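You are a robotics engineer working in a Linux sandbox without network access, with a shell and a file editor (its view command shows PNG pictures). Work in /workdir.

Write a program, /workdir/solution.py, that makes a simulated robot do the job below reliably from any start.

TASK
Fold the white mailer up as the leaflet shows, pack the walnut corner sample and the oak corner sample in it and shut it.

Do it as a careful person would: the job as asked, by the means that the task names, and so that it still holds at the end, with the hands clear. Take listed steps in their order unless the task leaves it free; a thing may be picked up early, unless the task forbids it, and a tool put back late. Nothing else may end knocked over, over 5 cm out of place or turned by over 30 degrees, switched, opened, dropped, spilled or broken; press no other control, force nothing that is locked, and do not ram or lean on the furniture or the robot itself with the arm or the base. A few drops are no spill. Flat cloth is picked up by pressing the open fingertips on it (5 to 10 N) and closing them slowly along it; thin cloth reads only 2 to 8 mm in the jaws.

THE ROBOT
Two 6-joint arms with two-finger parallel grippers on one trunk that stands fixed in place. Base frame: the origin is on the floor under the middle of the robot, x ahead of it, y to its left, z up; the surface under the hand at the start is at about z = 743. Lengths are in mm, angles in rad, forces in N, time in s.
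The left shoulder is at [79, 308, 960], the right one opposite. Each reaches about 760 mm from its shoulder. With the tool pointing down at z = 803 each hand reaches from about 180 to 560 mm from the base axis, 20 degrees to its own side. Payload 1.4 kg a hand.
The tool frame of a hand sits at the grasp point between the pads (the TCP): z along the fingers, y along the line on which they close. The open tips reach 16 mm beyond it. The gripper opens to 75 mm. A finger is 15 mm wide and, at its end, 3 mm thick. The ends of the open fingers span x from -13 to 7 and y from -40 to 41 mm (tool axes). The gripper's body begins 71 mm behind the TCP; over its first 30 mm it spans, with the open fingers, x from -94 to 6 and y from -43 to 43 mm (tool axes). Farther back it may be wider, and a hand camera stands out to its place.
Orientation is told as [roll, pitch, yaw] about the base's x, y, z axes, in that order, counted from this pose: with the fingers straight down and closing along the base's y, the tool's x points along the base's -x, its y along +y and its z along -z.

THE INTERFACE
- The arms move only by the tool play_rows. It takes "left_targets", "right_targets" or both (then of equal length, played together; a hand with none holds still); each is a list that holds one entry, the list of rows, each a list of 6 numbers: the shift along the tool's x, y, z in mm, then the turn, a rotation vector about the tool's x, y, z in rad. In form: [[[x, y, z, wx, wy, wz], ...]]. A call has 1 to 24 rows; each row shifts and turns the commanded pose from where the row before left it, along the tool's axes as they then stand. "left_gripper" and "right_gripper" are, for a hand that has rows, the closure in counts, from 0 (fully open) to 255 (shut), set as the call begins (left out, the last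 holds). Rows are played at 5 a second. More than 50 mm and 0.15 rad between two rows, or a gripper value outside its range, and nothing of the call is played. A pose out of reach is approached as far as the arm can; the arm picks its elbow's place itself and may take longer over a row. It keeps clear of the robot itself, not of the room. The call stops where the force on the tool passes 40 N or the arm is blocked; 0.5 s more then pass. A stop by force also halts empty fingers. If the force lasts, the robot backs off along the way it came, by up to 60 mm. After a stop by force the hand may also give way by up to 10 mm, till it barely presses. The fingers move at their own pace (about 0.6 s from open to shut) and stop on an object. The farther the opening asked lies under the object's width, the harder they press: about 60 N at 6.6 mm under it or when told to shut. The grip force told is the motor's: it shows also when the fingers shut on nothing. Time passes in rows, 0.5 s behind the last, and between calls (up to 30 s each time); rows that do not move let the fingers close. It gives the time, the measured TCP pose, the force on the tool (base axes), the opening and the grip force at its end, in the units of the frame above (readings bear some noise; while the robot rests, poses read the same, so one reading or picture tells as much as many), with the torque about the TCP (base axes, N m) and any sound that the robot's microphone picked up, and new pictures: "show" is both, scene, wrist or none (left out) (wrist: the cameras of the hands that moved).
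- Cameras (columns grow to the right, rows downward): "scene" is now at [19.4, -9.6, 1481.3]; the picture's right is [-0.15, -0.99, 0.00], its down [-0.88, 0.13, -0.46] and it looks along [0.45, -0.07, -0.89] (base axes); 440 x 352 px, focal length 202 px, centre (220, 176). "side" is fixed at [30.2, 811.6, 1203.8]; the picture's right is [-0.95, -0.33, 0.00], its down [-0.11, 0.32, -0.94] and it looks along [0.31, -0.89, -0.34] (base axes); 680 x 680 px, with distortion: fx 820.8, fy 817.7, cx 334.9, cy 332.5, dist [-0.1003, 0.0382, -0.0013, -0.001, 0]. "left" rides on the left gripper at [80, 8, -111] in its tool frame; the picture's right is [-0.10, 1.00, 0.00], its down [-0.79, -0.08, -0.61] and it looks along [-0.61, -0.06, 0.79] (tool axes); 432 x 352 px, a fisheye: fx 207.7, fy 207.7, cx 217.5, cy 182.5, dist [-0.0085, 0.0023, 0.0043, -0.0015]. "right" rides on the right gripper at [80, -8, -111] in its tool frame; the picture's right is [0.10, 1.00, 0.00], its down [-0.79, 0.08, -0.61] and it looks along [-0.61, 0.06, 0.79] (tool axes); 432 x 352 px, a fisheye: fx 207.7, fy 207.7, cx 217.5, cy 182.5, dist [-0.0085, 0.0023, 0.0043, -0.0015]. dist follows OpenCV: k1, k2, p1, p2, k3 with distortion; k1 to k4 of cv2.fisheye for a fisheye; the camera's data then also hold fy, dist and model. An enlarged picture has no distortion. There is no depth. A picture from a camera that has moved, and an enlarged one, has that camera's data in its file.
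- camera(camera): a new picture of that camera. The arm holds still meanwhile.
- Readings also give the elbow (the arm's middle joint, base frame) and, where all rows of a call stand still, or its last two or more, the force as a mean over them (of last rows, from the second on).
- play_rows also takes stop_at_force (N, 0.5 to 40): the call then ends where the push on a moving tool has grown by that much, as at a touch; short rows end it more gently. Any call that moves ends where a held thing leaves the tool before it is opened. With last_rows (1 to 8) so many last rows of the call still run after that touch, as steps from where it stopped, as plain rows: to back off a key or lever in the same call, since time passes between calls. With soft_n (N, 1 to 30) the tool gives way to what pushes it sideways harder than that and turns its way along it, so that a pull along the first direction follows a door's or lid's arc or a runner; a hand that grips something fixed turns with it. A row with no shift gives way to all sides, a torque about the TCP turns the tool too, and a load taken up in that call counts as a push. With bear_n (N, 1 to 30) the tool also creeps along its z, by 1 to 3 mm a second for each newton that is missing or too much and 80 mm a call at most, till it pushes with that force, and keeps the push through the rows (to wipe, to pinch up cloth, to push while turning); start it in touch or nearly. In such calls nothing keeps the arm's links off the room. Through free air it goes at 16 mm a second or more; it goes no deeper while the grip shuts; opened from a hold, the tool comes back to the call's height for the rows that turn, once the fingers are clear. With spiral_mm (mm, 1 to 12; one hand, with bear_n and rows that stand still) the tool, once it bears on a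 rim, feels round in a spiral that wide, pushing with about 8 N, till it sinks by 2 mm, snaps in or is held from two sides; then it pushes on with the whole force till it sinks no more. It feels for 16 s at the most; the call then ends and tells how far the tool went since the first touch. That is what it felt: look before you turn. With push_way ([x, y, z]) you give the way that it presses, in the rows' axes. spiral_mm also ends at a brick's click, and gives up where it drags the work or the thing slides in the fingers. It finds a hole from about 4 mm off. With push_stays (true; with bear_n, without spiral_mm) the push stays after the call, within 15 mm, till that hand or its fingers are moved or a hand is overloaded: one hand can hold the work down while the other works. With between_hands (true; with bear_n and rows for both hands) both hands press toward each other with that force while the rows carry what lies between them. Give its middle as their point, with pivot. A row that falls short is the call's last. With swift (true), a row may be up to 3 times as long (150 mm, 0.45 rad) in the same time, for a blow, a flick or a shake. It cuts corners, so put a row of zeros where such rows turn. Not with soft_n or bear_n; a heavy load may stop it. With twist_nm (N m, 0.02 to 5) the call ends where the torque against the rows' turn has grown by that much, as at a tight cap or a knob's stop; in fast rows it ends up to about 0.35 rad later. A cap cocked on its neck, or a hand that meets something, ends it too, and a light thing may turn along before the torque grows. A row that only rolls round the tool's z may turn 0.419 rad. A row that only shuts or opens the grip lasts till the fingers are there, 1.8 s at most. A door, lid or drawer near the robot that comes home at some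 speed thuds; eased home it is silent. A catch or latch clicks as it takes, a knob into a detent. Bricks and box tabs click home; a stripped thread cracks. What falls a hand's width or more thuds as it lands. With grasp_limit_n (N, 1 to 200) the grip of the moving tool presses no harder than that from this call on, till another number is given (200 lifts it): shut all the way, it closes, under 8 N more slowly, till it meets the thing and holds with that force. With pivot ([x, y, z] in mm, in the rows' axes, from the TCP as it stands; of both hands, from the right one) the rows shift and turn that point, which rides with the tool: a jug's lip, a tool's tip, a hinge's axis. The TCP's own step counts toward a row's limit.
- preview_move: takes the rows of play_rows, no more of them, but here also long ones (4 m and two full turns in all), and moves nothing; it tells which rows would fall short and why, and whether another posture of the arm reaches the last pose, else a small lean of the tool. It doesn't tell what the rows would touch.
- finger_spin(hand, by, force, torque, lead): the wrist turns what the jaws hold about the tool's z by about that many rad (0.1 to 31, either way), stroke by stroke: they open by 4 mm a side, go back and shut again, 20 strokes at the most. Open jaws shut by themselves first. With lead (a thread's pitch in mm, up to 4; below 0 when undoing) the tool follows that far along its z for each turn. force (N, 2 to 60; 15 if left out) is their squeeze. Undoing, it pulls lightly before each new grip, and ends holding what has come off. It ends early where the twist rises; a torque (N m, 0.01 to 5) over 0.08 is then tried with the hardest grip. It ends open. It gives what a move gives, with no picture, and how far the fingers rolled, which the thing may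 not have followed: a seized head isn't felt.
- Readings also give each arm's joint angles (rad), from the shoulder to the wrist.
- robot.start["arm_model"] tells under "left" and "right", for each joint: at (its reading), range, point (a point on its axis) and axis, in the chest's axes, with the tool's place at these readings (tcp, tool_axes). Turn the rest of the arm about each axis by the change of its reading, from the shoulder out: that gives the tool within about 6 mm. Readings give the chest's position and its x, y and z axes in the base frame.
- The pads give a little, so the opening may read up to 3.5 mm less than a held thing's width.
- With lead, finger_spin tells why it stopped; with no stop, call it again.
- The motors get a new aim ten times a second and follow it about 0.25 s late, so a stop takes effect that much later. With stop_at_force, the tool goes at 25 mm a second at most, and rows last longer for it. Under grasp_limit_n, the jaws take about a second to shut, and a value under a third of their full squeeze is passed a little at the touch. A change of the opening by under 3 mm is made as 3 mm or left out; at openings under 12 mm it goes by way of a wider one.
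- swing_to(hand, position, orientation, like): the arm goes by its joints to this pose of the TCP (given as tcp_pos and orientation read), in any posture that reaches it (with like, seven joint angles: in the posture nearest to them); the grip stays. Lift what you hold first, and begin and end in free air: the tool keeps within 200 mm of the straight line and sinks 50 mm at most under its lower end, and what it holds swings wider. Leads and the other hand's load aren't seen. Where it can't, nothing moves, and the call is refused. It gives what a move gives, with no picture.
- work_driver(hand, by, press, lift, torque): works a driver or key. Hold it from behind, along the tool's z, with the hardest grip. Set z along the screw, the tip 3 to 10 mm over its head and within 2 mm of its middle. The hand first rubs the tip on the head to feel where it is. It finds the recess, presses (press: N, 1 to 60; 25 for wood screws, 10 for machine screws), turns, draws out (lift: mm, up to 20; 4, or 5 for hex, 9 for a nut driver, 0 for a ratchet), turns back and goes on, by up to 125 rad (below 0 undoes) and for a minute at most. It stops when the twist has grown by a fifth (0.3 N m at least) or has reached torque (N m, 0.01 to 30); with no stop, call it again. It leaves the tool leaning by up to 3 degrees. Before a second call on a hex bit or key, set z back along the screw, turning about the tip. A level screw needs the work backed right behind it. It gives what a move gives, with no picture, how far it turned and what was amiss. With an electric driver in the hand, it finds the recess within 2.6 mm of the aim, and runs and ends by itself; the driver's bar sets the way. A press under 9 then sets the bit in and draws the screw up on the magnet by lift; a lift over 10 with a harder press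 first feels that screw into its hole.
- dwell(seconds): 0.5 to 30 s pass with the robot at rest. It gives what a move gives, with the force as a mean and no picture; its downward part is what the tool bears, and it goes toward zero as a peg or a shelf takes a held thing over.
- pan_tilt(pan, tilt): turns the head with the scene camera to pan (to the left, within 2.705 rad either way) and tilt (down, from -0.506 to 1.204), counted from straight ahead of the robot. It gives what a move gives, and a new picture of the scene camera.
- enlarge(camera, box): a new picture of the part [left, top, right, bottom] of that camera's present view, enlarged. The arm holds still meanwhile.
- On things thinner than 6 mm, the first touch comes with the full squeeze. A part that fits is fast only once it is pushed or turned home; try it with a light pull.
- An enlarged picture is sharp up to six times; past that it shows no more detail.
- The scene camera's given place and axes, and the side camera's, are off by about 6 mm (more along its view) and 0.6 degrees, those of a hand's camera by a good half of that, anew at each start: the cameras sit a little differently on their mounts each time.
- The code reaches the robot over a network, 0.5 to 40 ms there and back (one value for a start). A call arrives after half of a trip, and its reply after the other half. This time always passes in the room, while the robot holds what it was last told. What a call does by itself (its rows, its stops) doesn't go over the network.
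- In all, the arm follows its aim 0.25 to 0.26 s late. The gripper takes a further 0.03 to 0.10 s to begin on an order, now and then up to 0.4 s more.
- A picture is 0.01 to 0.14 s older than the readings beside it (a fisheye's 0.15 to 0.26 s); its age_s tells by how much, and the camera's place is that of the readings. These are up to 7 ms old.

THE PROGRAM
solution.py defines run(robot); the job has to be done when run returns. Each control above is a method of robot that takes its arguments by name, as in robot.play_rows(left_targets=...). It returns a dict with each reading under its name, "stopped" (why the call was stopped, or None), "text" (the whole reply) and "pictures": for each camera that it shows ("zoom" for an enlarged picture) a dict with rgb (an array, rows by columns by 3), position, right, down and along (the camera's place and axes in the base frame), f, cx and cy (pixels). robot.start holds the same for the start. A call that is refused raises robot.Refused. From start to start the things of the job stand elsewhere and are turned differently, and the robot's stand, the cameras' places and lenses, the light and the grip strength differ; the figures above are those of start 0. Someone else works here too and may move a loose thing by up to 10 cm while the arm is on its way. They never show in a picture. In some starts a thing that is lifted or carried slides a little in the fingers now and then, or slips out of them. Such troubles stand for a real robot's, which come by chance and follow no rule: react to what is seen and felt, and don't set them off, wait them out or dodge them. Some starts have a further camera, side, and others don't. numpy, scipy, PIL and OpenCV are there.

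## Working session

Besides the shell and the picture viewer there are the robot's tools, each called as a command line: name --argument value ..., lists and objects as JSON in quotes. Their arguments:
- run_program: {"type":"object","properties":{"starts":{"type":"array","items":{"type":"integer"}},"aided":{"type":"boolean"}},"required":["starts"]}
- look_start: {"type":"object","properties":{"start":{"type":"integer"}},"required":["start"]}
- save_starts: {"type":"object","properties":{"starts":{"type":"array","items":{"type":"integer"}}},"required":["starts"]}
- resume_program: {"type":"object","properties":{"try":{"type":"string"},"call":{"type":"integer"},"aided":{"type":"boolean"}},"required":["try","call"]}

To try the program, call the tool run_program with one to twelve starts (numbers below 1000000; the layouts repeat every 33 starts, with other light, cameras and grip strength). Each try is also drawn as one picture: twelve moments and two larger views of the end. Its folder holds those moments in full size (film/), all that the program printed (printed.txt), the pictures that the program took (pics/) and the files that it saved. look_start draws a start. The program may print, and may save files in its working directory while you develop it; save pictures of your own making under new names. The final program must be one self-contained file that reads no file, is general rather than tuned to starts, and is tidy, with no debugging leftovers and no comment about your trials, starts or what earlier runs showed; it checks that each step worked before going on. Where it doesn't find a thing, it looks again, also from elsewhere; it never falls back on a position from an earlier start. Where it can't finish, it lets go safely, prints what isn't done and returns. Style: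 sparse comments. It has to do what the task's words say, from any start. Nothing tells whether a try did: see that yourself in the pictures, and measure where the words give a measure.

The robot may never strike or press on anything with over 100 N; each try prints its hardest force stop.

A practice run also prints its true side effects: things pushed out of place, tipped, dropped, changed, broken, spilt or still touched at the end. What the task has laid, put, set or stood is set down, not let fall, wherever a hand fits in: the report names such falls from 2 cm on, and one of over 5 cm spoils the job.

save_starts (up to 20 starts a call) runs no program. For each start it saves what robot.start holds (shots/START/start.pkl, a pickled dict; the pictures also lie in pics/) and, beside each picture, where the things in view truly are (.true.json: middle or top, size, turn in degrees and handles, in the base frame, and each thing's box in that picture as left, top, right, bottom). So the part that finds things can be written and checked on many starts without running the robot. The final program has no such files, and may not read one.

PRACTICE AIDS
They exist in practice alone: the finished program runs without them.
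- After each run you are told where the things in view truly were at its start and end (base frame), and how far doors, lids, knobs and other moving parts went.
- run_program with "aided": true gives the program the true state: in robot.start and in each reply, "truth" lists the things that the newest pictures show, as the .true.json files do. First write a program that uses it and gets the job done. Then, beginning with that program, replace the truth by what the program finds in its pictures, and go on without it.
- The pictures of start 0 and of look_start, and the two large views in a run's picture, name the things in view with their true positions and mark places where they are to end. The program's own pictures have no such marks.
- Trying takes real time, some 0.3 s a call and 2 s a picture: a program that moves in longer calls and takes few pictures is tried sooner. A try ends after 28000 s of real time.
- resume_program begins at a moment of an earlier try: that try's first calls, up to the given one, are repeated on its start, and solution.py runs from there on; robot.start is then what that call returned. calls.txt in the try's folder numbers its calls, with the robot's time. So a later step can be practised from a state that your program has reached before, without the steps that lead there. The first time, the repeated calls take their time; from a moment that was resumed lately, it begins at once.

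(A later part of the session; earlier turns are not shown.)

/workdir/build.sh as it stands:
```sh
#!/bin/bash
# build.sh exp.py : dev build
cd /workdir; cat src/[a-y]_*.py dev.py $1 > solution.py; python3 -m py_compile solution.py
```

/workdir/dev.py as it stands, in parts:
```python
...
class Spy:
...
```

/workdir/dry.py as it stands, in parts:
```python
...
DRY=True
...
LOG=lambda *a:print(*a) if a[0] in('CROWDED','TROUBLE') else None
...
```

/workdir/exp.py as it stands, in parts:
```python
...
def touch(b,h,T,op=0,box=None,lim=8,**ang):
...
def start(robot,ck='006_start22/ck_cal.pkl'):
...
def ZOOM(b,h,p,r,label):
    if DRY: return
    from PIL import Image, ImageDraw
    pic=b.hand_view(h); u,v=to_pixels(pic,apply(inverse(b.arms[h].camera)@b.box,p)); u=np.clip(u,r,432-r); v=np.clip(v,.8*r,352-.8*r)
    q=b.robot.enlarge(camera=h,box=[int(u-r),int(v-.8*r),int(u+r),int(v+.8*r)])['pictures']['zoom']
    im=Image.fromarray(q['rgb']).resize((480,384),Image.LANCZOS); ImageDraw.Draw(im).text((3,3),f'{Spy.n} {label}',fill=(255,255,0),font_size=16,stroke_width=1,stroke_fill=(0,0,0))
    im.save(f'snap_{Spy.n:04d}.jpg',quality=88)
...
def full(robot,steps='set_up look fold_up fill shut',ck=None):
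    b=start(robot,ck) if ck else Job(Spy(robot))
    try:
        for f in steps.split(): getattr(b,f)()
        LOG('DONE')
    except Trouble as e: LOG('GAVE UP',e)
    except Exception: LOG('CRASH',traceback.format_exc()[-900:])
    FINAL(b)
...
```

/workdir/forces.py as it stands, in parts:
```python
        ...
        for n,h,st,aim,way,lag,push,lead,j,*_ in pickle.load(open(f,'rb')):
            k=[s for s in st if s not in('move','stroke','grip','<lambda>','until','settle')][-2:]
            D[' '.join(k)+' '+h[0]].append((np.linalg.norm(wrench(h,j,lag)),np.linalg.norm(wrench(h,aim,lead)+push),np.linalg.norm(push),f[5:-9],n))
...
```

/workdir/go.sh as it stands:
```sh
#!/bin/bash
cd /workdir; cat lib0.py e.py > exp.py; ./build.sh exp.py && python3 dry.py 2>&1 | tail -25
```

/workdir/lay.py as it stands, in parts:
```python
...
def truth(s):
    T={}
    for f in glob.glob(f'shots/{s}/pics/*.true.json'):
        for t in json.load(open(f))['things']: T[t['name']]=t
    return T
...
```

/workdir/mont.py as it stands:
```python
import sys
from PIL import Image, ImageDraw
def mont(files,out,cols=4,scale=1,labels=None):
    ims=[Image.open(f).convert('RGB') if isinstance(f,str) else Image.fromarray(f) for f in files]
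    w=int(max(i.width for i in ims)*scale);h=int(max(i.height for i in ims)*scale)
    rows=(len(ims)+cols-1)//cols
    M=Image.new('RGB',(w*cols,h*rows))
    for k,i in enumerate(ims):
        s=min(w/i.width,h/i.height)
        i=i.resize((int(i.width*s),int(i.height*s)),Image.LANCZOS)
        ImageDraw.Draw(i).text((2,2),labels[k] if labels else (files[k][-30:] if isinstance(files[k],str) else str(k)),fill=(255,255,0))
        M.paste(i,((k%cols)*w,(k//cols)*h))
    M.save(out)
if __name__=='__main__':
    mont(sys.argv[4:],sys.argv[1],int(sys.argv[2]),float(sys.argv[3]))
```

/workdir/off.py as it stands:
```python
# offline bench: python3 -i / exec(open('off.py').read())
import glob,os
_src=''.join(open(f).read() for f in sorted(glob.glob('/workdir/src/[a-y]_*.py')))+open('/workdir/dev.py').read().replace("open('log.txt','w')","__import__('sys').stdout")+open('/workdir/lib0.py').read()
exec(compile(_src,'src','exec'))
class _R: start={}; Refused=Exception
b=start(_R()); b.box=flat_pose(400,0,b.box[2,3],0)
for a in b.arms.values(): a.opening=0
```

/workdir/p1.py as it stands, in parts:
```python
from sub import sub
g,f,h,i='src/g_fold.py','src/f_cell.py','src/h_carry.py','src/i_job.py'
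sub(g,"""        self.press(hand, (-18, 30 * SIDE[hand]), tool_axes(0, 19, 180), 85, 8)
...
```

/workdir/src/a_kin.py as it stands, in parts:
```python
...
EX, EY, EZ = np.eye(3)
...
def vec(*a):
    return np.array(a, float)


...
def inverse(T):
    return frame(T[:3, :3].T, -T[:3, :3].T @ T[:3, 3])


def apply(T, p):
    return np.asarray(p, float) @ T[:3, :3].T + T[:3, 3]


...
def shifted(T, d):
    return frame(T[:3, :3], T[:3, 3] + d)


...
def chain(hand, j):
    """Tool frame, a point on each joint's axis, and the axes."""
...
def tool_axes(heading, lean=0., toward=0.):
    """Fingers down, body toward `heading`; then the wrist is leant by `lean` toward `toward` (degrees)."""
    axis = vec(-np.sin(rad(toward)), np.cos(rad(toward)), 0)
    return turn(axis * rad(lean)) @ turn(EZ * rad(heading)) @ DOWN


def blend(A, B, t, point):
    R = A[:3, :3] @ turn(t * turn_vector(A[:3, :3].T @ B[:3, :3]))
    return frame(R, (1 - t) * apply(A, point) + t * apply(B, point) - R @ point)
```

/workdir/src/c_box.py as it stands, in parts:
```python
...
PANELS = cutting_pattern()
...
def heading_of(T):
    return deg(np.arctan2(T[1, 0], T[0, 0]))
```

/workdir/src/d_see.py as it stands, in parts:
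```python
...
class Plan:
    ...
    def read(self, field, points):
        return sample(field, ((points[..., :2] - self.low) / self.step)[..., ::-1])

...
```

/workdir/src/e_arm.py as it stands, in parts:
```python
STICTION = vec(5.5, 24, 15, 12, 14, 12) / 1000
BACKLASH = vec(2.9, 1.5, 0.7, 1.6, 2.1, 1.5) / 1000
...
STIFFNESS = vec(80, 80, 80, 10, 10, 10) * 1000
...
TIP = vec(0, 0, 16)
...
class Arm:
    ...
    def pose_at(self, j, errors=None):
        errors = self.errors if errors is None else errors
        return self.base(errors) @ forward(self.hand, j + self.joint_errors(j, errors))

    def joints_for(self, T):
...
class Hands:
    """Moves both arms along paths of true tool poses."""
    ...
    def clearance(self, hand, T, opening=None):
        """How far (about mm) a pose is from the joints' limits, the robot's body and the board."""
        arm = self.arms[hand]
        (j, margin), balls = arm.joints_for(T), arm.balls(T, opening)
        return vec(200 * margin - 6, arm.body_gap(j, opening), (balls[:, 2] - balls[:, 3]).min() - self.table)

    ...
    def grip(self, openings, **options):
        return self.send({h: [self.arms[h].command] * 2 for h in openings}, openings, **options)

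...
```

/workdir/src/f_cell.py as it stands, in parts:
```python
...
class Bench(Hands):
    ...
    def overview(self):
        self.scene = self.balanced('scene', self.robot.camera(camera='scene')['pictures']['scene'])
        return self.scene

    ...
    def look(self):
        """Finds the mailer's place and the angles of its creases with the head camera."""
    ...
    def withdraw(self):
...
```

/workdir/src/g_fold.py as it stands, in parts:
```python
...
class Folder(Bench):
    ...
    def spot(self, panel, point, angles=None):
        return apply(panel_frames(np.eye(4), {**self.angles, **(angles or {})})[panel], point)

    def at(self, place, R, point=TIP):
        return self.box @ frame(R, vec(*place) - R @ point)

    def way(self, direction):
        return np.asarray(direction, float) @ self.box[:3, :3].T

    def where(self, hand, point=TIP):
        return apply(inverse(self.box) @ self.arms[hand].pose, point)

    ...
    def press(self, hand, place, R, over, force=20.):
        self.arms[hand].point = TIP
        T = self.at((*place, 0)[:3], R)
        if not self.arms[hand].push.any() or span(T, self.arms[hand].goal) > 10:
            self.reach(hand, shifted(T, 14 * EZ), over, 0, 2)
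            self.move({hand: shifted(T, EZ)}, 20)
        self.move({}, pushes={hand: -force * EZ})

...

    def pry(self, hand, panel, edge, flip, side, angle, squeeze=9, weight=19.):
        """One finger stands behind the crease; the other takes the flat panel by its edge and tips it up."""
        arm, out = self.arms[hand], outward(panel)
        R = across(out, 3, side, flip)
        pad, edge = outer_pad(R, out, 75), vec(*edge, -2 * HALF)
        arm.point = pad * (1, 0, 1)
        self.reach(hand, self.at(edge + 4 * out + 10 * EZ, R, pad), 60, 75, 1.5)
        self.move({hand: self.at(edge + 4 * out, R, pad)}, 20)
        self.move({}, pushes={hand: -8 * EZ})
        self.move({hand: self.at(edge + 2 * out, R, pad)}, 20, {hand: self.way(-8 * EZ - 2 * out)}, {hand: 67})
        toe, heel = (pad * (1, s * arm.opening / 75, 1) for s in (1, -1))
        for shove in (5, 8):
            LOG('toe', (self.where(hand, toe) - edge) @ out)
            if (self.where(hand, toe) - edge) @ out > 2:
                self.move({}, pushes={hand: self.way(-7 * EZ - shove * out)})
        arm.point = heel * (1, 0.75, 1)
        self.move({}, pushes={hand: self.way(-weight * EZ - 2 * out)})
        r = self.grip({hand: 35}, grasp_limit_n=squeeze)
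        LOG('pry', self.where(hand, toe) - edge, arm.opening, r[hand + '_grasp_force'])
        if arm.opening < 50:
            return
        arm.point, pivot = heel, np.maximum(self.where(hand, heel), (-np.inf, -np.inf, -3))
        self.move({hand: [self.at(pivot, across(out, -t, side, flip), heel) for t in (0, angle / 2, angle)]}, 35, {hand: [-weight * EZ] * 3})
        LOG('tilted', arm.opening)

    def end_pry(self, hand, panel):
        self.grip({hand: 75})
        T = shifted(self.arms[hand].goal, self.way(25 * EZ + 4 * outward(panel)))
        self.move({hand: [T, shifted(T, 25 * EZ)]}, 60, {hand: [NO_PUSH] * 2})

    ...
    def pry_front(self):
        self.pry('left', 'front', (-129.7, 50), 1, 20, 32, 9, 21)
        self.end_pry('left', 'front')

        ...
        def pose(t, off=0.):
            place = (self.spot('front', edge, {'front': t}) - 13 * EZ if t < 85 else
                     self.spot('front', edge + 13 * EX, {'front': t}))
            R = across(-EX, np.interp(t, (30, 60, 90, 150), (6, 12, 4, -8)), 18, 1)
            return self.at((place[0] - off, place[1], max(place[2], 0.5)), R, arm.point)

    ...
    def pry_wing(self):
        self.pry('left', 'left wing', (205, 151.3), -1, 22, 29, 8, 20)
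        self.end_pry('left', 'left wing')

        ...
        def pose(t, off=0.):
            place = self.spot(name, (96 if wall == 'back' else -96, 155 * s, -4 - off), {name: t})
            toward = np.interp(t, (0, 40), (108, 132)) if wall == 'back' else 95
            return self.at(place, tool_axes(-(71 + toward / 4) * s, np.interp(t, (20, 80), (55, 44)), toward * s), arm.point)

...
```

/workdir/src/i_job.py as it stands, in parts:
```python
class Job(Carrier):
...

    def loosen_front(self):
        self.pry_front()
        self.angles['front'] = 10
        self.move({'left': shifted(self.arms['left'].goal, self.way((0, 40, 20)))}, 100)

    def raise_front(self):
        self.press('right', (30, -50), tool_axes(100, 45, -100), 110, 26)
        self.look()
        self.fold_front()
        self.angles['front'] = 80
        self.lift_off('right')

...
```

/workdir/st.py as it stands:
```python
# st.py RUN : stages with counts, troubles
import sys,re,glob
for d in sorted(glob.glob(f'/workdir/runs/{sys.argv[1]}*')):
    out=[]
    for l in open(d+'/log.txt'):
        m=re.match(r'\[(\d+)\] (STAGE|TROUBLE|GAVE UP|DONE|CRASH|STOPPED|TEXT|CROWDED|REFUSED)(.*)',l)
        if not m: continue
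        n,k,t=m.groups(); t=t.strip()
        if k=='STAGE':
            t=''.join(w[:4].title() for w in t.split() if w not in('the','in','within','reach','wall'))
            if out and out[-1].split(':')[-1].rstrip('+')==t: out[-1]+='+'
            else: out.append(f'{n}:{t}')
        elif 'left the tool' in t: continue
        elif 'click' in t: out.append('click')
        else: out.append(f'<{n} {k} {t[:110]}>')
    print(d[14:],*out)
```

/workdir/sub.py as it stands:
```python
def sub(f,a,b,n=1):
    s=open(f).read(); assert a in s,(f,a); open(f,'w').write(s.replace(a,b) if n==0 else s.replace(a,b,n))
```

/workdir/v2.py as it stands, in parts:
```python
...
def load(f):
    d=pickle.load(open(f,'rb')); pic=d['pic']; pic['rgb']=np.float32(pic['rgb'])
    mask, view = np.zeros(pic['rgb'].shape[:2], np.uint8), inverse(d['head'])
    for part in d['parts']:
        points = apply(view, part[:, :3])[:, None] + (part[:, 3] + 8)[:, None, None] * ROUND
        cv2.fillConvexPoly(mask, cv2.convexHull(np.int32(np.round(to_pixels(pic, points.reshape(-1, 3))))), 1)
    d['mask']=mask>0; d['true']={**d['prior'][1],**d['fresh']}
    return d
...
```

```bash
cd /workdir && python3 - <<'EOF'
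from sub import sub
sub('st.py',"        elif 'click' in t","""        elif 'leant on' in t:
            if 'Wing' not in ([o for o in out if ':' in o and o[0]!='<'] or [''])[-1] and not (out and out[-1].startswith('<lean')): out.append(f'<lean {n} {t[4:18]} {t[-5:]}>')
        elif k=='TEXT' and 'click' in t""")
EOF
cat > e.py <<'EOF'
def run(robot):
    if DRY: return full(robot,'fold_up shut','006_start22/ck_cal.pkl')
    b=start(robot,'117_start15/ck_202.pkl'); m0=Hands.move
    def move(b,paths,speed=60.,pushes=None,*a,**k):
        if speed==35 and L in paths:
            P=paths[L]; A=b.arms[L]; b.grip({L:35},grasp_limit_n=9)
            for T in [A.goal,P[0]]+[blend(P[0],P[1],t,A.point) for t in (.25,.5,.75,1)]:
                r=m0(b,{L:T},35,{L:pushes[L][0]}); ZOOM(b,L,(-100,50,0),65,''); Z=b.box[:3,:3].T@A.pose[:3,2]
                LOG('P',b.where(L,vec(6,A.opening/2,16)),b.where(L,vec(6,-A.opening/2,16)),A.opening,A.force,r['left_grasp_force'],Spy.truth['front wall']['now'])
        else: return m0(b,paths,speed,pushes,*a,**k)
    Hands.move=move; b.loosen_front(); b.look()
EOF
./go.sh | tail -1
```

```text
dry ok
```

resume_program --try "117_start15" --call 202 --aided true

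```text
start 15: the program ran to its end; ended at 380 s after 35 calls; force stops 0; side effects: none; picture: runs/118_start15/film.png
truly, at the start (base frame, mm): white mailer middle [369.0, 23.0, 748.0], turned -88.0 degrees; walnut corner sample middle [553.0, 374.0, 757.0], turned -133.0 degrees; white mailer inside top [373.0, 23.0, 750.0], turned -88.0 degrees; oak corner sample middle [460.0, -357.0, 757.0], turned 8.0 degrees; white mailer left outer wall middle [363.0, 163.0, 748.0], turned to 0.0 degrees (shut 90.0, open 0.0); white mailer left front ear middle [267.0, 154.0, 748.0], turned to -0.0 degrees (shut 90.0, open 0.0); white mailer left wall top middle [362.0, 198.0, 748.0], turned to -0.0 degrees (shut 90.0, open 0.0); white mailer left inner wall middle [360.0, 232.0, 748.0], turned to -0.0 degrees (shut 90.0, open 0.0); white mailer left back ear middle [460.0, 162.0, 748.0], turned to 0.0 degrees (shut 90.0, open 0.0); white mailer front wall middle [271.0, 19.0, 748.0], turned to 0.0 degrees (shut 90.0, open 0.0); white mailer back wall middle [467.0, 27.0, 748.0], turned to 0.0 degrees (shut 90.0, open 0.0); white mailer left lid wing middle [560.0, 152.0, 748.0], turned to 0.0 degrees (shut 90.0, open 0.0); white mailer right inner wall middle [377.0, -186.0, 748.0], turned to -0.0 degrees (shut 90.0, open 0.0); white mailer right front ear middle [278.0, -116.0, 748.0], turned to -0.0 degrees (shut 90.0, open 0.0); white mailer lid middle [563.0, 31.0, 748.0], turned to -0.0 degrees (shut 90.0, open 0.0); white mailer right outer wall middle [375.0, -117.0, 748.0], turned to 0.0 degrees (shut 90.0, open 0.0)
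truly, at the end (base frame, mm): white mailer middle [387.0, 10.0, 748.0], turned -87.0 degrees; walnut corner sample middle [553.0, 374.0, 757.0], turned -133.0 degrees; white mailer inside top [391.0, 10.0, 750.0], turned -87.0 degrees; oak corner sample middle [461.0, -450.0, 757.0], turned 1.0 degrees; white mailer left front ear middle [282.0, 139.0, 749.0], turned to 0.0 degrees (shut 90.0, open 0.0); white mailer front wall middle [290.0, 4.0, 748.0], turned to 0.0 degrees (shut 90.0, open 0.0); white mailer left outer wall middle [379.0, 150.0, 749.0], turned to 0.0 degrees (shut 90.0, open 0.0); white mailer left wall top middle [377.0, 185.0, 749.0], turned to -0.4 degrees (shut 90.0, open 0.0); white mailer left inner wall middle [375.0, 218.0, 757.0], turned to 16.3 degrees (shut 90.0, open 0.0); white mailer left back ear middle [476.0, 151.0, 749.0], turned to 0.1 degrees (shut 90.0, open 0.0); white mailer back wall middle [485.0, 16.0, 748.0], turned to -0.0 degrees (shut 90.0, open 0.0); white mailer right front ear middle [299.0, -130.0, 749.0], turned to 0.0 degrees (shut 90.0, open 0.0); white mailer right outer wall middle [395.0, -130.0, 749.0], turned to 0.0 degrees (shut 90.0, open 0.0); packing work board middle [488.0, -72.0, 742.0], turned -88.0 degrees; white mailer right wall top middle [398.0, -164.0, 749.0], turned to -0.3 degrees (shut 90.0, open 0.0); white mailer left lid wing middle [576.0, 142.0, 753.0], turned to 11.6 degrees (shut 90.0, open 0.0)
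truly, parts that move: white mailer left outer wall turns from 90 (shut) to 0 (open) degrees: 0 at the start, -0.1 to 0.1 on the way, 0 at the end; white mailer left front ear turns from 90 (shut) to 0 (open) degrees: -0 at the start, -0 to -0 on the way, 0 at the end; white mailer left wall top turns from 90 (shut) to 0 (open) degrees: -0 at the start, -0.4 to 1.5 on the way, -0.4 at the end; white mailer left inner wall turns from 90 (shut) to 0 (open) degrees: -0 at the start, -0 to 43 on the way, 16.3 at the end; white mailer left back ear turns from 90 (shut) to 0 (open) degrees: 0 at the start, 0 to 0.1 on the way, 0.1 at the end; white mailer front wall turns from 90 (shut) to 0 (open) degrees: 0 at the start, 0 to 8.6 on the way, 0 at the end; white mailer back wall turns from 90 (shut) to 0 (open) degrees: 0 at the start, 0 to 0 on the way, -0 at the end; white mailer left lid wing turns from 90 (shut) to 0 (open) degrees: 0 at the start, 0 to 34.9 on the way, 11.6 at the end
```

```bash
cd /workdir && cut -c1-190 runs/118_start15/log.txt | head -50; python3 mont.py m.png 3 1 runs/118_start15/snap_*.jpg
```

```text
[211] toe 4.58
[212] toe -1.31
[214] pry [-6.7  2.7 -4. ] 65.3 8.8
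[218] P [-70.5  52.6  -6.6] [-135.8   52.6   -6.7] 65.3 [-3.8 -2.3 19.3] 8.4 0.0
[221] P [-70.9  51.9  -6.8] [-136.2   51.9   -6.1] 65.3 [-3.8 -1.4 17.6] 8.1 0.5
[224] P [-70.9  51.7  -6.3] [-135.8   51.8   -1. ] 65.1 [-3.3 -1.  17.9] 8.3 5.0
[227] P [-72.   51.4  -6.5] [-136.4   51.6    2.8] 65.1 [-1.7 -1.8 18.9] 8.3 8.6
[230] P [-72.4  52.2  -5.2] [-120.    52.3    4.8] 48.6 [ 1.2 -1.  16.9] 0.2 0.0
[233] P [-73.6  51.8  -4.3] [-106.6   51.5    4.2] 34.0 [ 0.7 -0.9 16.5] 0.2 0.0
[233] tilted 34.0
[237] look (1,1,-0) q93 front=2
```

View /workdir/m.png

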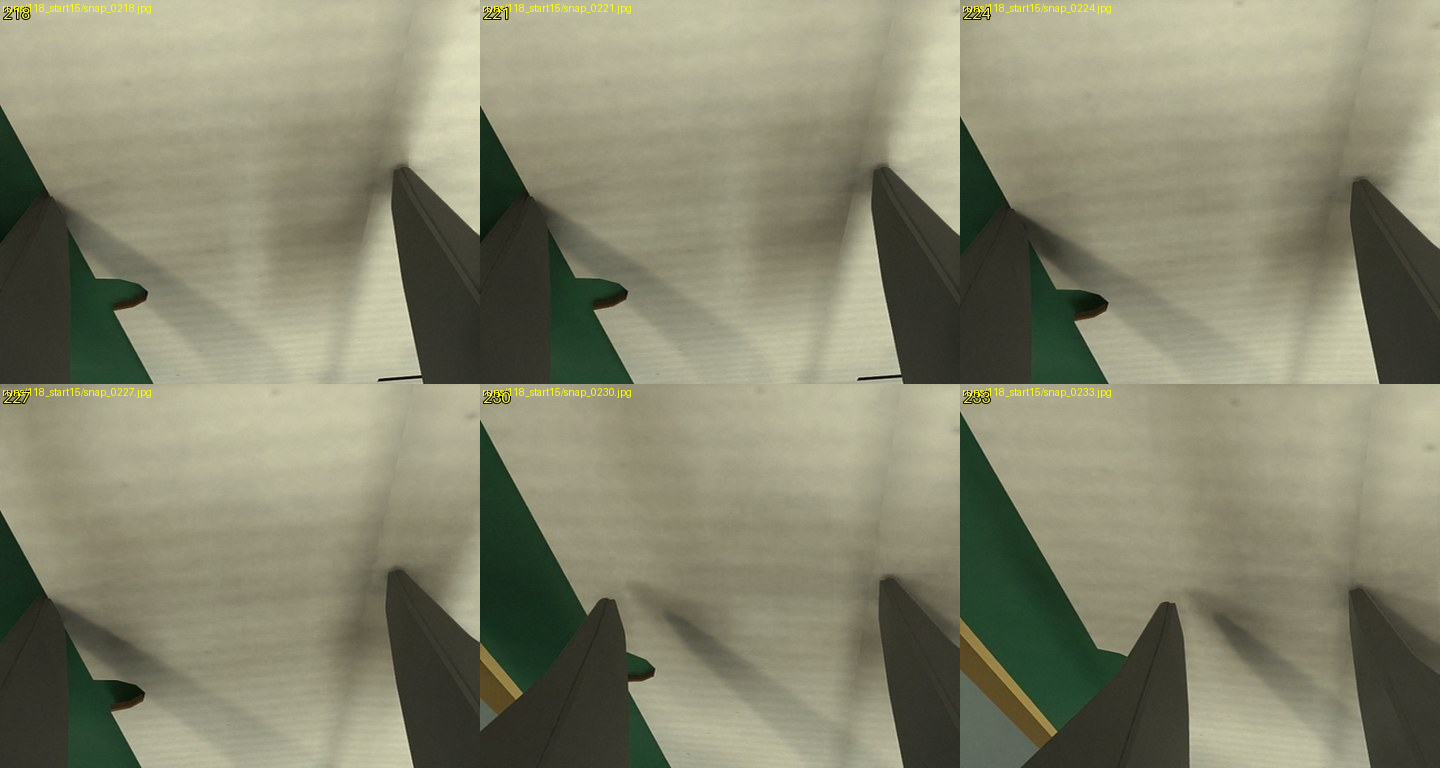

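```bash
cd /workdir && python3 - <<'EOF'
from sub import sub
g='src/g_fold.py'
sub(g,"squeeze=9, weight=19.):","squeeze=9, weight=19., inward=2.):")
sub(g,"""        self.move({}, pushes={hand: self.way(-weight * EZ - 2 * out)})""","""        self.move({}, pushes={hand: self.way(-weight * EZ - inward * out)})""")
sub(g,"""(0, angle / 2, angle)]}, 35, {hand: [-weight * EZ] * 3})""","""(0, angle / 2, angle)]}, 35)""")
EOF
cat > e.py <<'EOF'
def run(robot):
    if DRY: return full(robot,'fold_up shut','006_start22/ck_cal.pkl')
    b=start(robot,'117_start15/ck_202.pkl')
    for side,sq,w,inw in ((20,9,21,0),(20,9,21,5),(20,13,21,0),(10,9,21,0),(20,13,21,5),(20,17,21,5),(10,13,21,5),(4,13,21,5),(20,9,21,0)):
        try:
            b.pry(L,'front',(-129.7,50),1,side,14,sq,w,inw); b.overview(); LOG('RESULT',side,sq,w,inw,Spy.truth['front wall']['now'],b.arms[L].force); b.end_pry(L,'front')
        except Trouble as e: LOG(e); b.withdraw()
        b.move({'left': shifted(b.arms['left'].goal, b.way((0, 40, 20)))}, 100); b.look(); LOG(Spy.truth['front wall']['now']); b.angles['front']=0
EOF
./go.sh | tail -1
```

```text
dry ok
```

resume_program --try "117_start15" --call 202 --aided true

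```text
start 15: the program ran to its end; ended at 568 s after 159 calls; force stops 0; side effects: none; picture: runs/119_start15/film.png
truly, at the start (base frame, mm): white mailer middle [369.0, 23.0, 748.0], turned -88.0 degrees; walnut corner sample middle [553.0, 374.0, 757.0], turned -133.0 degrees; white mailer inside top [373.0, 23.0, 750.0], turned -88.0 degrees; oak corner sample middle [460.0, -357.0, 757.0], turned 8.0 degrees; white mailer left outer wall middle [363.0, 163.0, 748.0], turned to 0.0 degrees (shut 90.0, open 0.0); white mailer left front ear middle [267.0, 154.0, 748.0], turned to -0.0 degrees (shut 90.0, open 0.0); white mailer left wall top middle [362.0, 198.0, 748.0], turned to -0.0 degrees (shut 90.0, open 0.0); white mailer left inner wall middle [360.0, 232.0, 748.0], turned to -0.0 degrees (shut 90.0, open 0.0); white mailer left back ear middle [460.0, 162.0, 748.0], turned to 0.0 degrees (shut 90.0, open 0.0); white mailer front wall middle [271.0, 19.0, 748.0], turned to 0.0 degrees (shut 90.0, open 0.0); white mailer back wall middle [467.0, 27.0, 748.0], turned to 0.0 degrees (shut 90.0, open 0.0); white mailer left lid wing middle [560.0, 152.0, 748.0], turned to 0.0 degrees (shut 90.0, open 0.0); white mailer right inner wall middle [377.0, -186.0, 748.0], turned to -0.0 degrees (shut 90.0, open 0.0); white mailer right front ear middle [278.0, -116.0, 748.0], turned to -0.0 degrees (shut 90.0, open 0.0); white mailer lid middle [563.0, 31.0, 748.0], turned to -0.0 degrees (shut 90.0, open 0.0); white mailer right outer wall middle [375.0, -117.0, 748.0], turned to 0.0 degrees (shut 90.0, open 0.0)
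truly, at the end (base frame, mm): white mailer middle [461.0, 19.0, 748.0], turned -95.0 degrees; walnut corner sample middle [553.0, 374.0, 757.0], turned -133.0 degrees; white mailer inside top [465.0, 18.0, 750.0], turned -95.0 degrees; oak corner sample middle [461.0, -450.0, 757.0], turned 1.0 degrees; white mailer left front ear middle [377.0, 162.0, 749.0], turned to 0.0 degrees (shut 90.0, open 0.0); white mailer front wall middle [363.0, 28.0, 749.0], turned to 0.3 degrees (shut 90.0, open 0.0); white mailer left outer wall middle [474.0, 158.0, 749.0], turned to 0.0 degrees (shut 90.0, open 0.0); white mailer left wall top middle [477.0, 193.0, 749.0], turned to -0.4 degrees (shut 90.0, open 0.0); white mailer left inner wall middle [480.0, 226.0, 757.0], turned to 16.2 degrees (shut 90.0, open 0.0); white mailer left back ear middle [570.0, 144.0, 749.0], turned to 0.1 degrees (shut 90.0, open 0.0); white mailer back wall middle [558.0, 9.0, 748.0], turned to -0.0 degrees (shut 90.0, open 0.0); packing work board middle [488.0, -72.0, 742.0], turned -88.0 degrees; white mailer right front ear middle [352.0, -106.0, 749.0], turned to 0.0 degrees (shut 90.0, open 0.0); white mailer right outer wall middle [447.0, -121.0, 749.0], turned to 0.0 degrees (shut 90.0, open 0.0); white mailer right wall top middle [444.0, -155.0, 749.0], turned to -0.3 degrees (shut 90.0, open 0.0); white mailer left lid wing middle [667.0, 120.0, 753.0], turned to 11.6 degrees (shut 90.0, open 0.0)
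truly, parts that move: white mailer left outer wall turns from 90 (shut) to 0 (open) degrees: 0 at the start, 0 to 0.1 on the way, 0 at the end; white mailer left front ear turns from 90 (shut) to 0 (open) degrees: -0 at the start, -0 to -0 on the way, 0 at the end; white mailer left wall top turns from 90 (shut) to 0 (open) degrees: -0 at the start, -0.4 to -0 on the way, -0.4 at the end; white mailer left inner wall turns from 90 (shut) to 0 (open) degrees: -0 at the start, -0 to 16.3 on the way, 16.2 at the end; white mailer left back ear turns from 90 (shut) to 0 (open) degrees: 0 at the start, 0 to 0.1 on the way, 0.1 at the end; white mailer front wall turns from 90 (shut) to 0 (open) degrees: 0 at the start, 0 to 15.6 on the way, 0.3 at the end; white mailer back wall turns from 90 (shut) to 0 (open) degrees: 0 at the start, 0 to 0 on the way, -0 at the end; white mailer left lid wing turns from 90 (shut) to 0 (open) degrees: 0 at the start, 0 to 11.6 on the way, 11.6 at the end
```

```bash
cd /workdir && grep -v "toe" runs/119_start15/log.txt | cut -c7-90 | tr '\n' ';' | sed 's/;pry/\npry/g'
```

```text
pry [-2.6  7.3 -4.2] 47.2 8.4;RESULT 20 9 21 0 0.0 [-2.6 -1.2 18.5];look (13,2,-2) q95;0.0
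pry [-6.8  4.5 -3.9] 64.5 10.5;tilted 64.0;RESULT 20 9 21 5 14.8 [-6.  -1.3 19.5];look (1,0,-0) q93;0.0
pry [-3.4  5.1 -4.4] 55.1 8.1;tilted 38.3;RESULT 20 13 21 0 0.0 [ 1.3 -1.2 16.3];look (10,1,-1) q94;0.0
pry [-2.5  3.4 -5.3] 55.6 7.4;tilted 34.6;RESULT 10 9 21 0 0.0 [ 0.7 -1.  15.8];look (10,1,-1) q93;0.0
pry [-6.3  1.2 -4. ] 63.2 10.1;tilted 61.3;RESULT 20 13 21 5 14.7 [-7.  -0.4 19.2];look (1,0,-0) q93;0.0
pry [ 7.1  1.5 -4.9] 36.5 0.9;RESULT 20 17 21 5 0.0 [ 1.3 -0.2 14.1];look (27,3,-3) q94;look (0,0,-0) q95 Lwing=10;look (-0,-0,0) q94;0.0
pry [ 0.8  3.7 -5.2] 50.8 7.8;tilted 35.9;RESULT 10 13 21 5 0.0 [-4.3  0.6 17.7];look (11,1,-1) q93;0.0
pry [-2.9 -0.7 -5.3] 65.1 9.4;tilted 63.5;RESULT 4 13 21 5 15.6 [-8.4  0.7 21. ];look (-0,0,-0) q94;0.0
pry [-8.2 -1.  -5.3] 64.8 6.1;tilted 60.5;RESULT 20 9 21 0 0.3 [-1.  -0.9 19.1];look (1,0,-0) q94;0.3;
```

```bash
cd /workdir && cat > e.py <<'EOF'
def run(robot):
    if DRY: return full(robot,'fold_up shut','006_start22/ck_cal.pkl')
    b=start(robot,'117_start15/ck_202.pkl')
    b.press('right', (30, -50), tool_axes(100, 45, -100), 110, 26); b.look()
    for side,sq,w,inw,t in ((20,9,21,9,14),(20,9,17,9,14),(20,7,19,6,14),(20,9,21,9,14),(20,12,19,12,14),(12,9,19,9,14),(20,9,19,6,14),(20,9,19,9,32)):
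        try:
            b.pry(L,'front',(-129.7,50),1,side,t,sq,w,inw); b.overview(); LOG('RESULT',side,sq,w,inw,Spy.truth['front wall']['now'],b.arms[L].force); b.end_pry(L,'front')
        except Trouble as e: LOG(e); b.withdraw()
        b.move({'left': shifted(b.arms['left'].goal, b.way((0, 40, 20)))}, 100); b.look(); LOG(Spy.truth['front wall']['now']); b.angles['front']=0
EOF
./go.sh | tail -1
```

```text
dry ok
```

resume_program --try "117_start15" --call 202 --aided true

```text
start 15: the program ran to its end; ended at 550 s after 141 calls; force stops 0; side effects: sample mailer is still touched; picture: runs/120_start15/film.png
truly, at the start (base frame, mm): white mailer middle [369.0, 23.0, 748.0], turned -88.0 degrees; walnut corner sample middle [553.0, 374.0, 757.0], turned -133.0 degrees; white mailer inside top [373.0, 23.0, 750.0], turned -88.0 degrees; oak corner sample middle [460.0, -357.0, 757.0], turned 8.0 degrees; white mailer left outer wall middle [363.0, 163.0, 748.0], turned to 0.0 degrees (shut 90.0, open 0.0); white mailer left front ear middle [267.0, 154.0, 748.0], turned to -0.0 degrees (shut 90.0, open 0.0); white mailer left wall top middle [362.0, 198.0, 748.0], turned to -0.0 degrees (shut 90.0, open 0.0); white mailer left inner wall middle [360.0, 232.0, 748.0], turned to -0.0 degrees (shut 90.0, open 0.0); white mailer left back ear middle [460.0, 162.0, 748.0], turned to 0.0 degrees (shut 90.0, open 0.0); white mailer front wall middle [271.0, 19.0, 748.0], turned to 0.0 degrees (shut 90.0, open 0.0); white mailer back wall middle [467.0, 27.0, 748.0], turned to 0.0 degrees (shut 90.0, open 0.0); white mailer left lid wing middle [560.0, 152.0, 748.0], turned to 0.0 degrees (shut 90.0, open 0.0); white mailer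 right inner wall middle [377.0, -186.0, 748.0], turned to -0.0 degrees (shut 90.0, open 0.0); white mailer right front ear middle [278.0, -116.0, 748.0], turned to -0.0 degrees (shut 90.0, open 0.0); white mailer lid middle [563.0, 31.0, 748.0], turned to -0.0 degrees (shut 90.0, open 0.0); white mailer right outer wall middle [375.0, -117.0, 748.0], turned to 0.0 degrees (shut 90.0, open 0.0)
truly, at the end (base frame, mm): white mailer middle [387.0, 11.0, 748.0], turned -87.0 degrees; walnut corner sample middle [553.0, 374.0, 757.0], turned -133.0 degrees; white mailer inside top [391.0, 11.0, 750.0], turned -87.0 degrees; oak corner sample middle [461.0, -450.0, 757.0], turned 1.0 degrees; packing work board middle [488.0, -72.0, 742.0], turned -88.0 degrees; white mailer right outer wall middle [395.0, -129.0, 749.0], turned to 0.0 degrees (shut 90.0, open 0.0); white mailer back wall middle [485.0, 16.0, 748.0], turned to 0.0 degrees (shut 90.0, open 0.0); white mailer right back ear middle [492.0, -118.0, 749.0], turned to 0.0 degrees (shut 90.0, open 0.0); white mailer left front ear middle [283.0, 140.0, 755.0], turned to 0.0 degrees (shut 90.0, open 0.0); white mailer right wall top middle [397.0, -164.0, 749.0], turned to -0.3 degrees (shut 90.0, open 0.0); white mailer front wall middle [290.0, 5.0, 755.0], turned to 11.6 degrees (shut 90.0, open 0.0); white mailer left outer wall middle [379.0, 150.0, 749.0], turned to 0.0 degrees (shut 90.0, open 0.0); white mailer right front ear middle [299.0, -130.0, 755.0], turned to 0.0 degrees (shut 90.0, open 0.0); white mailer right inner wall middle [399.0, -197.0, 757.0], turned to 16.5 degrees (shut 90.0, open 0.0); white mailer left wall top middle [377.0, 185.0, 749.0], turned to -0.4 degrees (shut 90.0,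 open 0.0); white mailer left inner wall middle [375.0, 218.0, 757.0], turned to 16.3 degrees (shut 90.0, open 0.0)
truly, parts that move: white mailer left outer wall turns from 90 (shut) to 0 (open) degrees: 0 at the start, 0 to 0 on the way, 0 at the end; white mailer left front ear turns from 90 (shut) to 0 (open) degrees: -0 at the start, -0 to -0 on the way, 0 at the end; white mailer left wall top turns from 90 (shut) to 0 (open) degrees: -0 at the start, -0.4 to -0 on the way, -0.4 at the end; white mailer left inner wall turns from 90 (shut) to 0 (open) degrees: -0 at the start, -0 to 16.3 on the way, 16.3 at the end; white mailer left back ear turns from 90 (shut) to 0 (open) degrees: 0 at the start, 0 to 0.1 on the way, 0.1 at the end; white mailer front wall turns from 90 (shut) to 0 (open) degrees: 0 at the start, 0 to 35.8 on the way, 11.6 at the end; white mailer back wall turns from 90 (shut) to 0 (open) degrees: 0 at the start, 0 to 0 on the way, 0 at the end; white mailer left lid wing turns from 90 (shut) to 0 (open) degrees: 0 at the start, 0 to 0 on the way, 0 at the end
```

```bash
cd /workdir && grep -v "toe" runs/120_start15/log.txt | cut -c7-90 | tr '\n' ';' | sed 's/;pry/\npry/g'; echo; awk '/STAGE raise the back/,/STAGE flatten/' runs/117_start9/log.txt | cut -c1-150; grep -B4 "STAGE loosen the front" runs/117_start9/log.txt
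```

```text
look (0,-0,0) q94
pry [-3.9  4.4 -3.9] 66.2 11.8;tilted 65.6;RESULT 20 9 21 9 15.4 [-10.8  -0.7  20.7];look (-0,0,-0) q93;0.0
pry [-2.8  3.  -3.2] 65.3 10.5;tilted 64.8;RESULT 20 9 17 9 15.6 [-11.8  -0.4  16.3];look (0,0,-0) q93;0.0
pry [-6.2  3.7 -3.2] 63.7 10.6;tilted 63.2;RESULT 20 7 19 6 14.7 [-7.6 -1.1 16. ];look (0,0,-0) q94;0.1
pry [-4.2  3.6 -3.7] 65.6 8.3;tilted 62.6;RESULT 20 9 21 9 15.5 [-10.7  -1.4  17.2];look (0,0,-0) q93;0.4
pry [-2.1  6.6 -3.7] 66.4 9.3;tilted 64.0;RESULT 20 12 19 12 16.1 [-14.8  -0.5  18. ];look (0,0,-0) q93 Lwing=14;1.0
pry [-2.9  6.7 -3.5] 64.5 10.5;tilted 64.0;RESULT 12 9 19 9 16.5 [-12.9  -0.1  17.5];look (0,0,-0) q94;1.4
pry [-5.7  3.7 -3.6] 65.3 9.4;tilted 65.1;RESULT 20 9 19 6 16.5 [-7.9  0.2 16.9];look (0,0,-0) q93;1.6
pry [-4.2  4.9 -3.5] 64.5 10.4;tilted 61.0;RESULT 20 9 19 9 35.8 [-12.8  -1.2  18.3];look (1,0,-0) q93 front=9 Linner=8 !Rinner=16 !Linner=16;11.6;
[255] STAGE raise the back wall
[266] look (0,-0,0) q96 !Linner=17
[275] STOPPED stopped in row 8 (left hand): the force on the tool passed its limit a [-10.6, -1.1, 1.6] [0.0, -0.9, 4.4]
[275] TROUBLE a move was cut short ['raise_back:2047', 'slip_under_lid:1370', 'move:875', '_spy_send:2361', 'send:840']
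[282] look (1,-0,-1) q97
[282] STAGE raise the back wall
[292] look (0,-0,0) q96
[292] RELAXED left [ 0. -6.  0.] ['raise_back', 'slip_under_lid', 'reach', 'travel']
[312] look (0,0,-0) q96 back=-1
[312] TROUBLE the lid was not lifted ['raise_back:2054']
[319] look (-0,0,-0) q97 Lwing=10
[319] STAGE raise the back wall
[328] look (0,-0,0) q97
[328] RELAXED left [ 0. -6.  0.] ['raise_back', 'slip_under_lid', 'reach', 'travel']
[348] look (0,0,-0) q96 back=-1 Lwing=14
[348] TROUBLE the lid was not lifted ['raise_back:2054']
[355] look (-0,0,-0) q97
[355] STAGE raise the back wall
[365] look (0,-0,0) q96
[365] RELAXED left [ 0. -6.  0.] ['raise_back', 'slip_under_lid', 'reach', 'travel']
[386] look (2,-2,-1) q96 back=39
[391] RELAXED left [-0. -6.  0.] ['attempt', 'raise_back', 'fold_back', 'move']
[395] look (-1,1,0) q95 back=82
[395] STAGE flatten the left wing
[208] pry [-8.1  2.3 -4.6] 63.4 9.1
[208] RELAXED left [ 1. -6. -0.] ['loosen_wing', 'pry_wing', 'pry', 'move']
[209] tilted 56.4
[213] look (-1,-0,0) q96 !Linner=17
[213] STAGE loosen the front wall
```

```bash
cd /workdir && python3 - <<'EOF'
from sub import sub
sub('src/g_fold.py',"(-129.7, 50), 1, 20, 32, 9, 21)","(-129.7, 50), 1, 20, 36, 9)")
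sub('src/g_fold.py',"side, angle, squeeze=9, weight=19., inward=2.):","side, angle, inward=3.):")
sub('src/g_fold.py',"-weight * EZ - inward","-19 * EZ - inward")
sub('src/g_fold.py',"grasp_limit_n=squeeze","grasp_limit_n=8")
sub('src/g_fold.py',"-1, 22, 29, 8, 20)","-1, 22, 29)")
sub('src/i_job.py',"""    def loosen_front(self):
        self.pry_front()""","""    def hold_behind_front(self):
        self.press('right', (30, -50), tool_axes(100, 45, -100), 110, 26)
        self.look()

    def loosen_front(self):
        self.hold_behind_front()
        self.pry_front()""")
sub('src/i_job.py',"""    def raise_front(self):
        self.press('right', (30, -50), tool_axes(100, 45, -100), 110, 26)
        self.look()
""","""    def raise_front(self):
        self.hold_behind_front()
""")
EOF
cat > tr.py <<'EOF'
# tr.py RUN_START FROM TO [hand] : fingertip track from lags.pkl (box frame of the checkpoint before FROM)
exec(open('off.py').read())
r=sys.argv[1].replace('_','_start'); a,z=int(sys.argv[2]),int(sys.argv[3])
ck=max((f for f in glob.glob(f'runs/{r}/ck_[0-9]*.pkl') if int(f.split('_')[-1][:-4])<=a),key=lambda f:int(f.split('_')[-1][:-4])); b=start(_R(),ck[5:]); V=inverse(b.box); print('box',b.box[:2,3].round(),round(heading_of(b.box)))
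f=lambda v:' '.join('%.0f'%x for x in v)
for n,h,st,aim,way,lag,push,lead,j,F,op in pickle.load(open(f'runs/{r}/lags.pkl','rb')):
    if a<=n<=z and h[0] in (sys.argv[4:] or ['lr'])[0]:
        A=b.arms[h]; P=A.pose_at(j-BACKLASH*np.clip(1.5*lag/STICTION,-1,1))
        print(n,h[0],'/'.join(s for s in st[-3:] if s not in('move','attempt','<lambda>')),'aim',f(apply(V@A.pose_at(aim),TIP)),'| is',f(apply(V@P,TIP)),'| F',f(V[:3,:3]@F),'| op %.0f'%op)
EOF
python3 tr.py 117_9 270 275 l; python3 tr.py 117_9 296 304 l;python3 tr.py 117_9 332 340 l;python3 tr.py 117_9 370 378 l;  python3 tr.py 117_14 386 398 l
```

```text
box [413. -19.] 0
270 l slip_under_lid/reach/settle aim 194 176 1 | is 199 178 6 | F 2 0 1 | op 0
271 l slip_under_lid/reach/settle aim 194 176 1 | is 195 177 5 | F -2 -0 2 | op 0
272 l slip_under_lid/reach/settle aim 194 176 1 | is 190 177 4 | F -6 -0 3 | op 0
273 l slip_under_lid/reach/settle aim 194 176 1 | is 189 177 0 | F -9 1 5 | op 0
274 l raise_back/slip_under_lid aim 194 139 1 | is 203 150 0 | F 0 3 1 | op 0
box [414. -19.] -1
296 l slip_under_lid/reach/settle aim 194 176 2 | is 193 173 2 | F 4 1 2 | op 0
297 l slip_under_lid/reach/settle aim 194 176 2 | is 194 175 2 | F 1 0 -0 | op 0
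298 l raise_back/slip_under_lid aim 194 139 1 | is 202 148 14 | F -2 4 3 | op 0
299 l raise_back/slip_under_lid aim 189 90 33 | is 180 79 34 | F 13 1 -7 | op 0
300 l push_back/stroke aim 79 84 105 | is 72 82 101 | F 11 3 -4 | op 0
301 l raise_back/loosen_back aim 169 85 65 | is 170 84 68 | F -13 0 4 | op 0
box [415. -19.] -1
332 l raise_back/slip_under_lid aim 194 139 1 | is 201 152 7 | F -4 3 4 | op 0
333 l raise_back/slip_under_lid aim 189 90 33 | is 179 78 31 | F 11 -0 -6 | op 0
334 l push_back/stroke aim 79 84 105 | is 72 81 101 | F 9 3 -4 | op 0
335 l raise_back/loosen_back aim 169 85 65 | is 168 83 65 | F -12 -0 4 | op 0
box [415. -19.] -1
370 l raise_back/slip_under_lid aim 189 90 33 | is 187 97 20 | F 11 7 -7 | op 0
371 l push_back/stroke aim 79 84 105 | is 83 92 102 | F 13 6 -4 | op 0
372 l raise_back/loosen_back aim 169 85 65 | is 171 93 61 | F -12 0 3 | op 0
box [389.   0.] 1
387 l reach/travel aim 194 176 102 | is 195 178 101 | F -14 -3 0 | op 0
388 l reach/travel aim 194 176 1 | is 194 178 6 | F -12 -3 3 | op 0
389 l slip_under_lid/reach/settle aim 194 176 1 | is 196 178 7 | F -12 -2 4 | op 0
390 l slip_under_lid/reach/settle aim 194 176 1 | is 198 178 8 | F -8 -2 3 | op 0
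391 l slip_under_lid/reach/settle aim 194 176 1 | is 198 177 9 | F -1 -1 3 | op 0
392 l slip_under_lid/reach/settle aim 194 176 1 | is 192 177 1 | F 3 1 -0 | op 0
393 l raise_back/slip_under_lid aim 194 139 1 | is 194 146 0 | F 13 6 -3 | op 0
394 l raise_back/slip_under_lid aim 189 90 33 | is 186 94 20 | F 10 4 -8 | op 0
395 l push_back/stroke aim 79 84 105 | is 80 93 103 | F 10 5 -3 | op 0
396 l raise_back/loosen_back aim 169 85 65 | is 171 94 63 | F -9 1 2 | op 0
```

```bash
cd /workdir && cat src/a_kin.py | sed -n 1,200p | grep -n -A12 "^LOW\|^def solve_joints" | head -60; cat > t5.py <<'EOF'
exec(open('off.py').read())
b=start(_R(),'117_start9/ck_282.pkl'); A=b.arms[L]
def amp(T):
    j=A.joints_for(T)[0]; P,points,axes=chain(L,j); J=np.r_[np.cross(axes,P[:3,3]-points).T,axes.T]
    return np.linalg.norm(np.abs(np.linalg.inv(J.T)[:3])@(STICTION*STIFFNESS)),j[2]
for t,y in ((11,175),(11,138),(22,110),(26,84),(42,84),(60,84)):
    out=[]
    for tw,x in ((98,186),(108,186),(118,186),(108,176)):
        by=lambda a,v:np.interp(t,a,v)
        point=(by((30,70),(x,172)),y,by((28,80),(-22,-3))); R=tool_axes(tw-90,by((10,28,50,130),(57,80,78,70)),tw)
        T=b.at(b.spot('back',point,{'back':t}),R,vec(6,0,16)); print(t,y,tw,x,'amp %.0f %.2f'%amp(T),b.clearance(L,T,0).round(),touch(b,L,T,0,back=0 if t<25 else t-8,left_wing=14))
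print(PANELS['left wing'][3][:,:2].round().tolist())
EOF
python3 t5.py
```

```text
70:LOW = vec(-2.58, -1.535, 0.42, -1.535, -1.535, -2.059)
71-HIGH = vec(2.58, 2.059, 3.054, 1.535, 1.535, 2.059)
72-
73-
74-def chain(hand, j):
75-    """Tool frame, a point on each joint's axis, and the axes."""
76-    out = vec(np.cos(j[0]), np.sin(j[0]), 0)
77-    across = vec(-out[1], out[0], 0)
78-    points = [vec(60, 300 * SIDE[hand], 960)]
79-    points.append(points[0] + 20 * out)
80-    pitch = j[1] + j[2] + j[3]
81-    for length, a in zip(LINKS, (j[1], j[1] + j[2] - 0.2401, pitch)):
82-        points.append(points[-1] + length * (np.sin(a) * out + np.cos(a) * EZ))
--
94:def solve_joints(hand, T):
95-    """Joints for a tool frame and their margin (rad) to the limits; below 0 it is out of reach."""
96-    w = apply(T, WRIST) - vec(60, 300 * SIDE[hand], 960)
97-    azimuth = np.arctan2(w[1], w[0])
98-    R = turn(-azimuth * EZ) @ T[:3, :3]
99-    yaw = np.arcsin(np.clip(R[1, 2], -1, 1))
100-    pitch = np.arctan2(R[0, 2], R[2, 2]) % (2 * np.pi)
101-    roll = np.arctan2(R[1, 0], R[1, 1])
102-    r = np.hypot(w[0], w[1]) - 20 - LINKS[2] * np.sin(pitch)
103-    z = w[2] - LINKS[2] * np.cos(pitch)
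104-    c = (r * r + z * z - LINKS[0] ** 2 - LINKS[1] ** 2) / (2 * LINKS[0] * LINKS[1])
105-    bend = np.arccos(np.clip(c, -1, 1))
106-    shoulder = np.arctan2(r, z) - np.arctan2(LINKS[1] * np.sin(bend), LINKS[0] + LINKS[1] * np.cos(bend))
11 175 98 186 amp 137 0.11 [-67. 123.  11.] 
11 175 108 186 amp 36 0.73 [ 56. 148.  11.] 
11 175 118 186 amp 20 1.18 [118. 167.  11.] 
11 175 108 176 amp 29 0.86 [ 83. 153.   9.] 
11 138 98 186 amp 137 0.11 [-67. 123.  11.] tip/Lwing:-1
11 138 108 186 amp 30 0.82 [ 75. 152.  11.] tip/Lwing:-1
11 138 118 186 amp 19 1.22 [126. 168.  11.] tip/Lwing:-1
11 138 108 176 amp 26 0.94 [ 98. 157.   9.] tip/Lwing:1
22 110 98 186 amp 473 0.28 [-34. 125.  10.] 
22 110 108 186 amp 22 1.08 [ 72. 156.  10.] 
22 110 118 186 amp 17 1.38 [101. 167.  10.] 
22 110 108 176 amp 20 1.15 [ 72. 159.   7.] tip/Lwing:7
26 84 98 186 amp 42 0.66 [ 40. 137.  10.] tip/lid:-0 tip/Lwing:-1 fing/Lwing:-1
26 84 108 186 amp 20 1.15 [ 68. 154.  10.] tip/lid:-1 tip/Lwing:-1 fing/Lwing:-1
26 84 118 186 amp 16 1.40 [102. 162.  10.] tip/lid:-1 tip/Lwing:-1 fing/Lwing:-1
26 84 108 176 amp 19 1.21 [ 69. 156.   6.] tip/lid:-1 tip/Lwing:-1 fing/Lwing:-1
42 84 98 186 amp 24 1.01 [ 38. 157.  40.] tip/lid:-1 tip/Lwing:-0 fing/Lwing:-1
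42 84 108 186 amp 17 1.36 [ 67. 169.  40.] tip/lid:-1 tip/Lwing:-1 fing/Lwing:-1
42 84 118 186 amp 15 1.58 [101. 173.  40.] tip/lid:-1 tip/Lwing:-1 fing/Lwing:-1
42 84 108 176 amp 17 1.39 [ 67. 169.  35.] tip/lid:-1 tip/Lwing:-1 fing/Lwing:-1
60 84 98 186 amp 18 1.30 [ 43. 178.  67.] tip/lid:-0 tip/Lwing:-1 fing/Lwing:-1
60 84 108 186 amp 15 1.60 [ 71. 184.  67.] tip/lid:-1 tip/Lwing:-1 fing/Lwing:-1
60 84 118 186 amp 14 1.80 [105. 175.  67.] tip/lid:-1 tip/Lwing:-1 fing/Lwing:-1
60 84 108 176 amp 15 1.60 [ 71. 183.  65.] tip/lid:-1 tip/Lwing:-1 fing/Lwing:-1
[[132.0, 97.0], [133.0, 106.0], [138.0, 115.0], [146.0, 125.0], [160.0, 136.0], [186.0, 151.0], [233.0, 151.0], [252.0, 97.0]]
```

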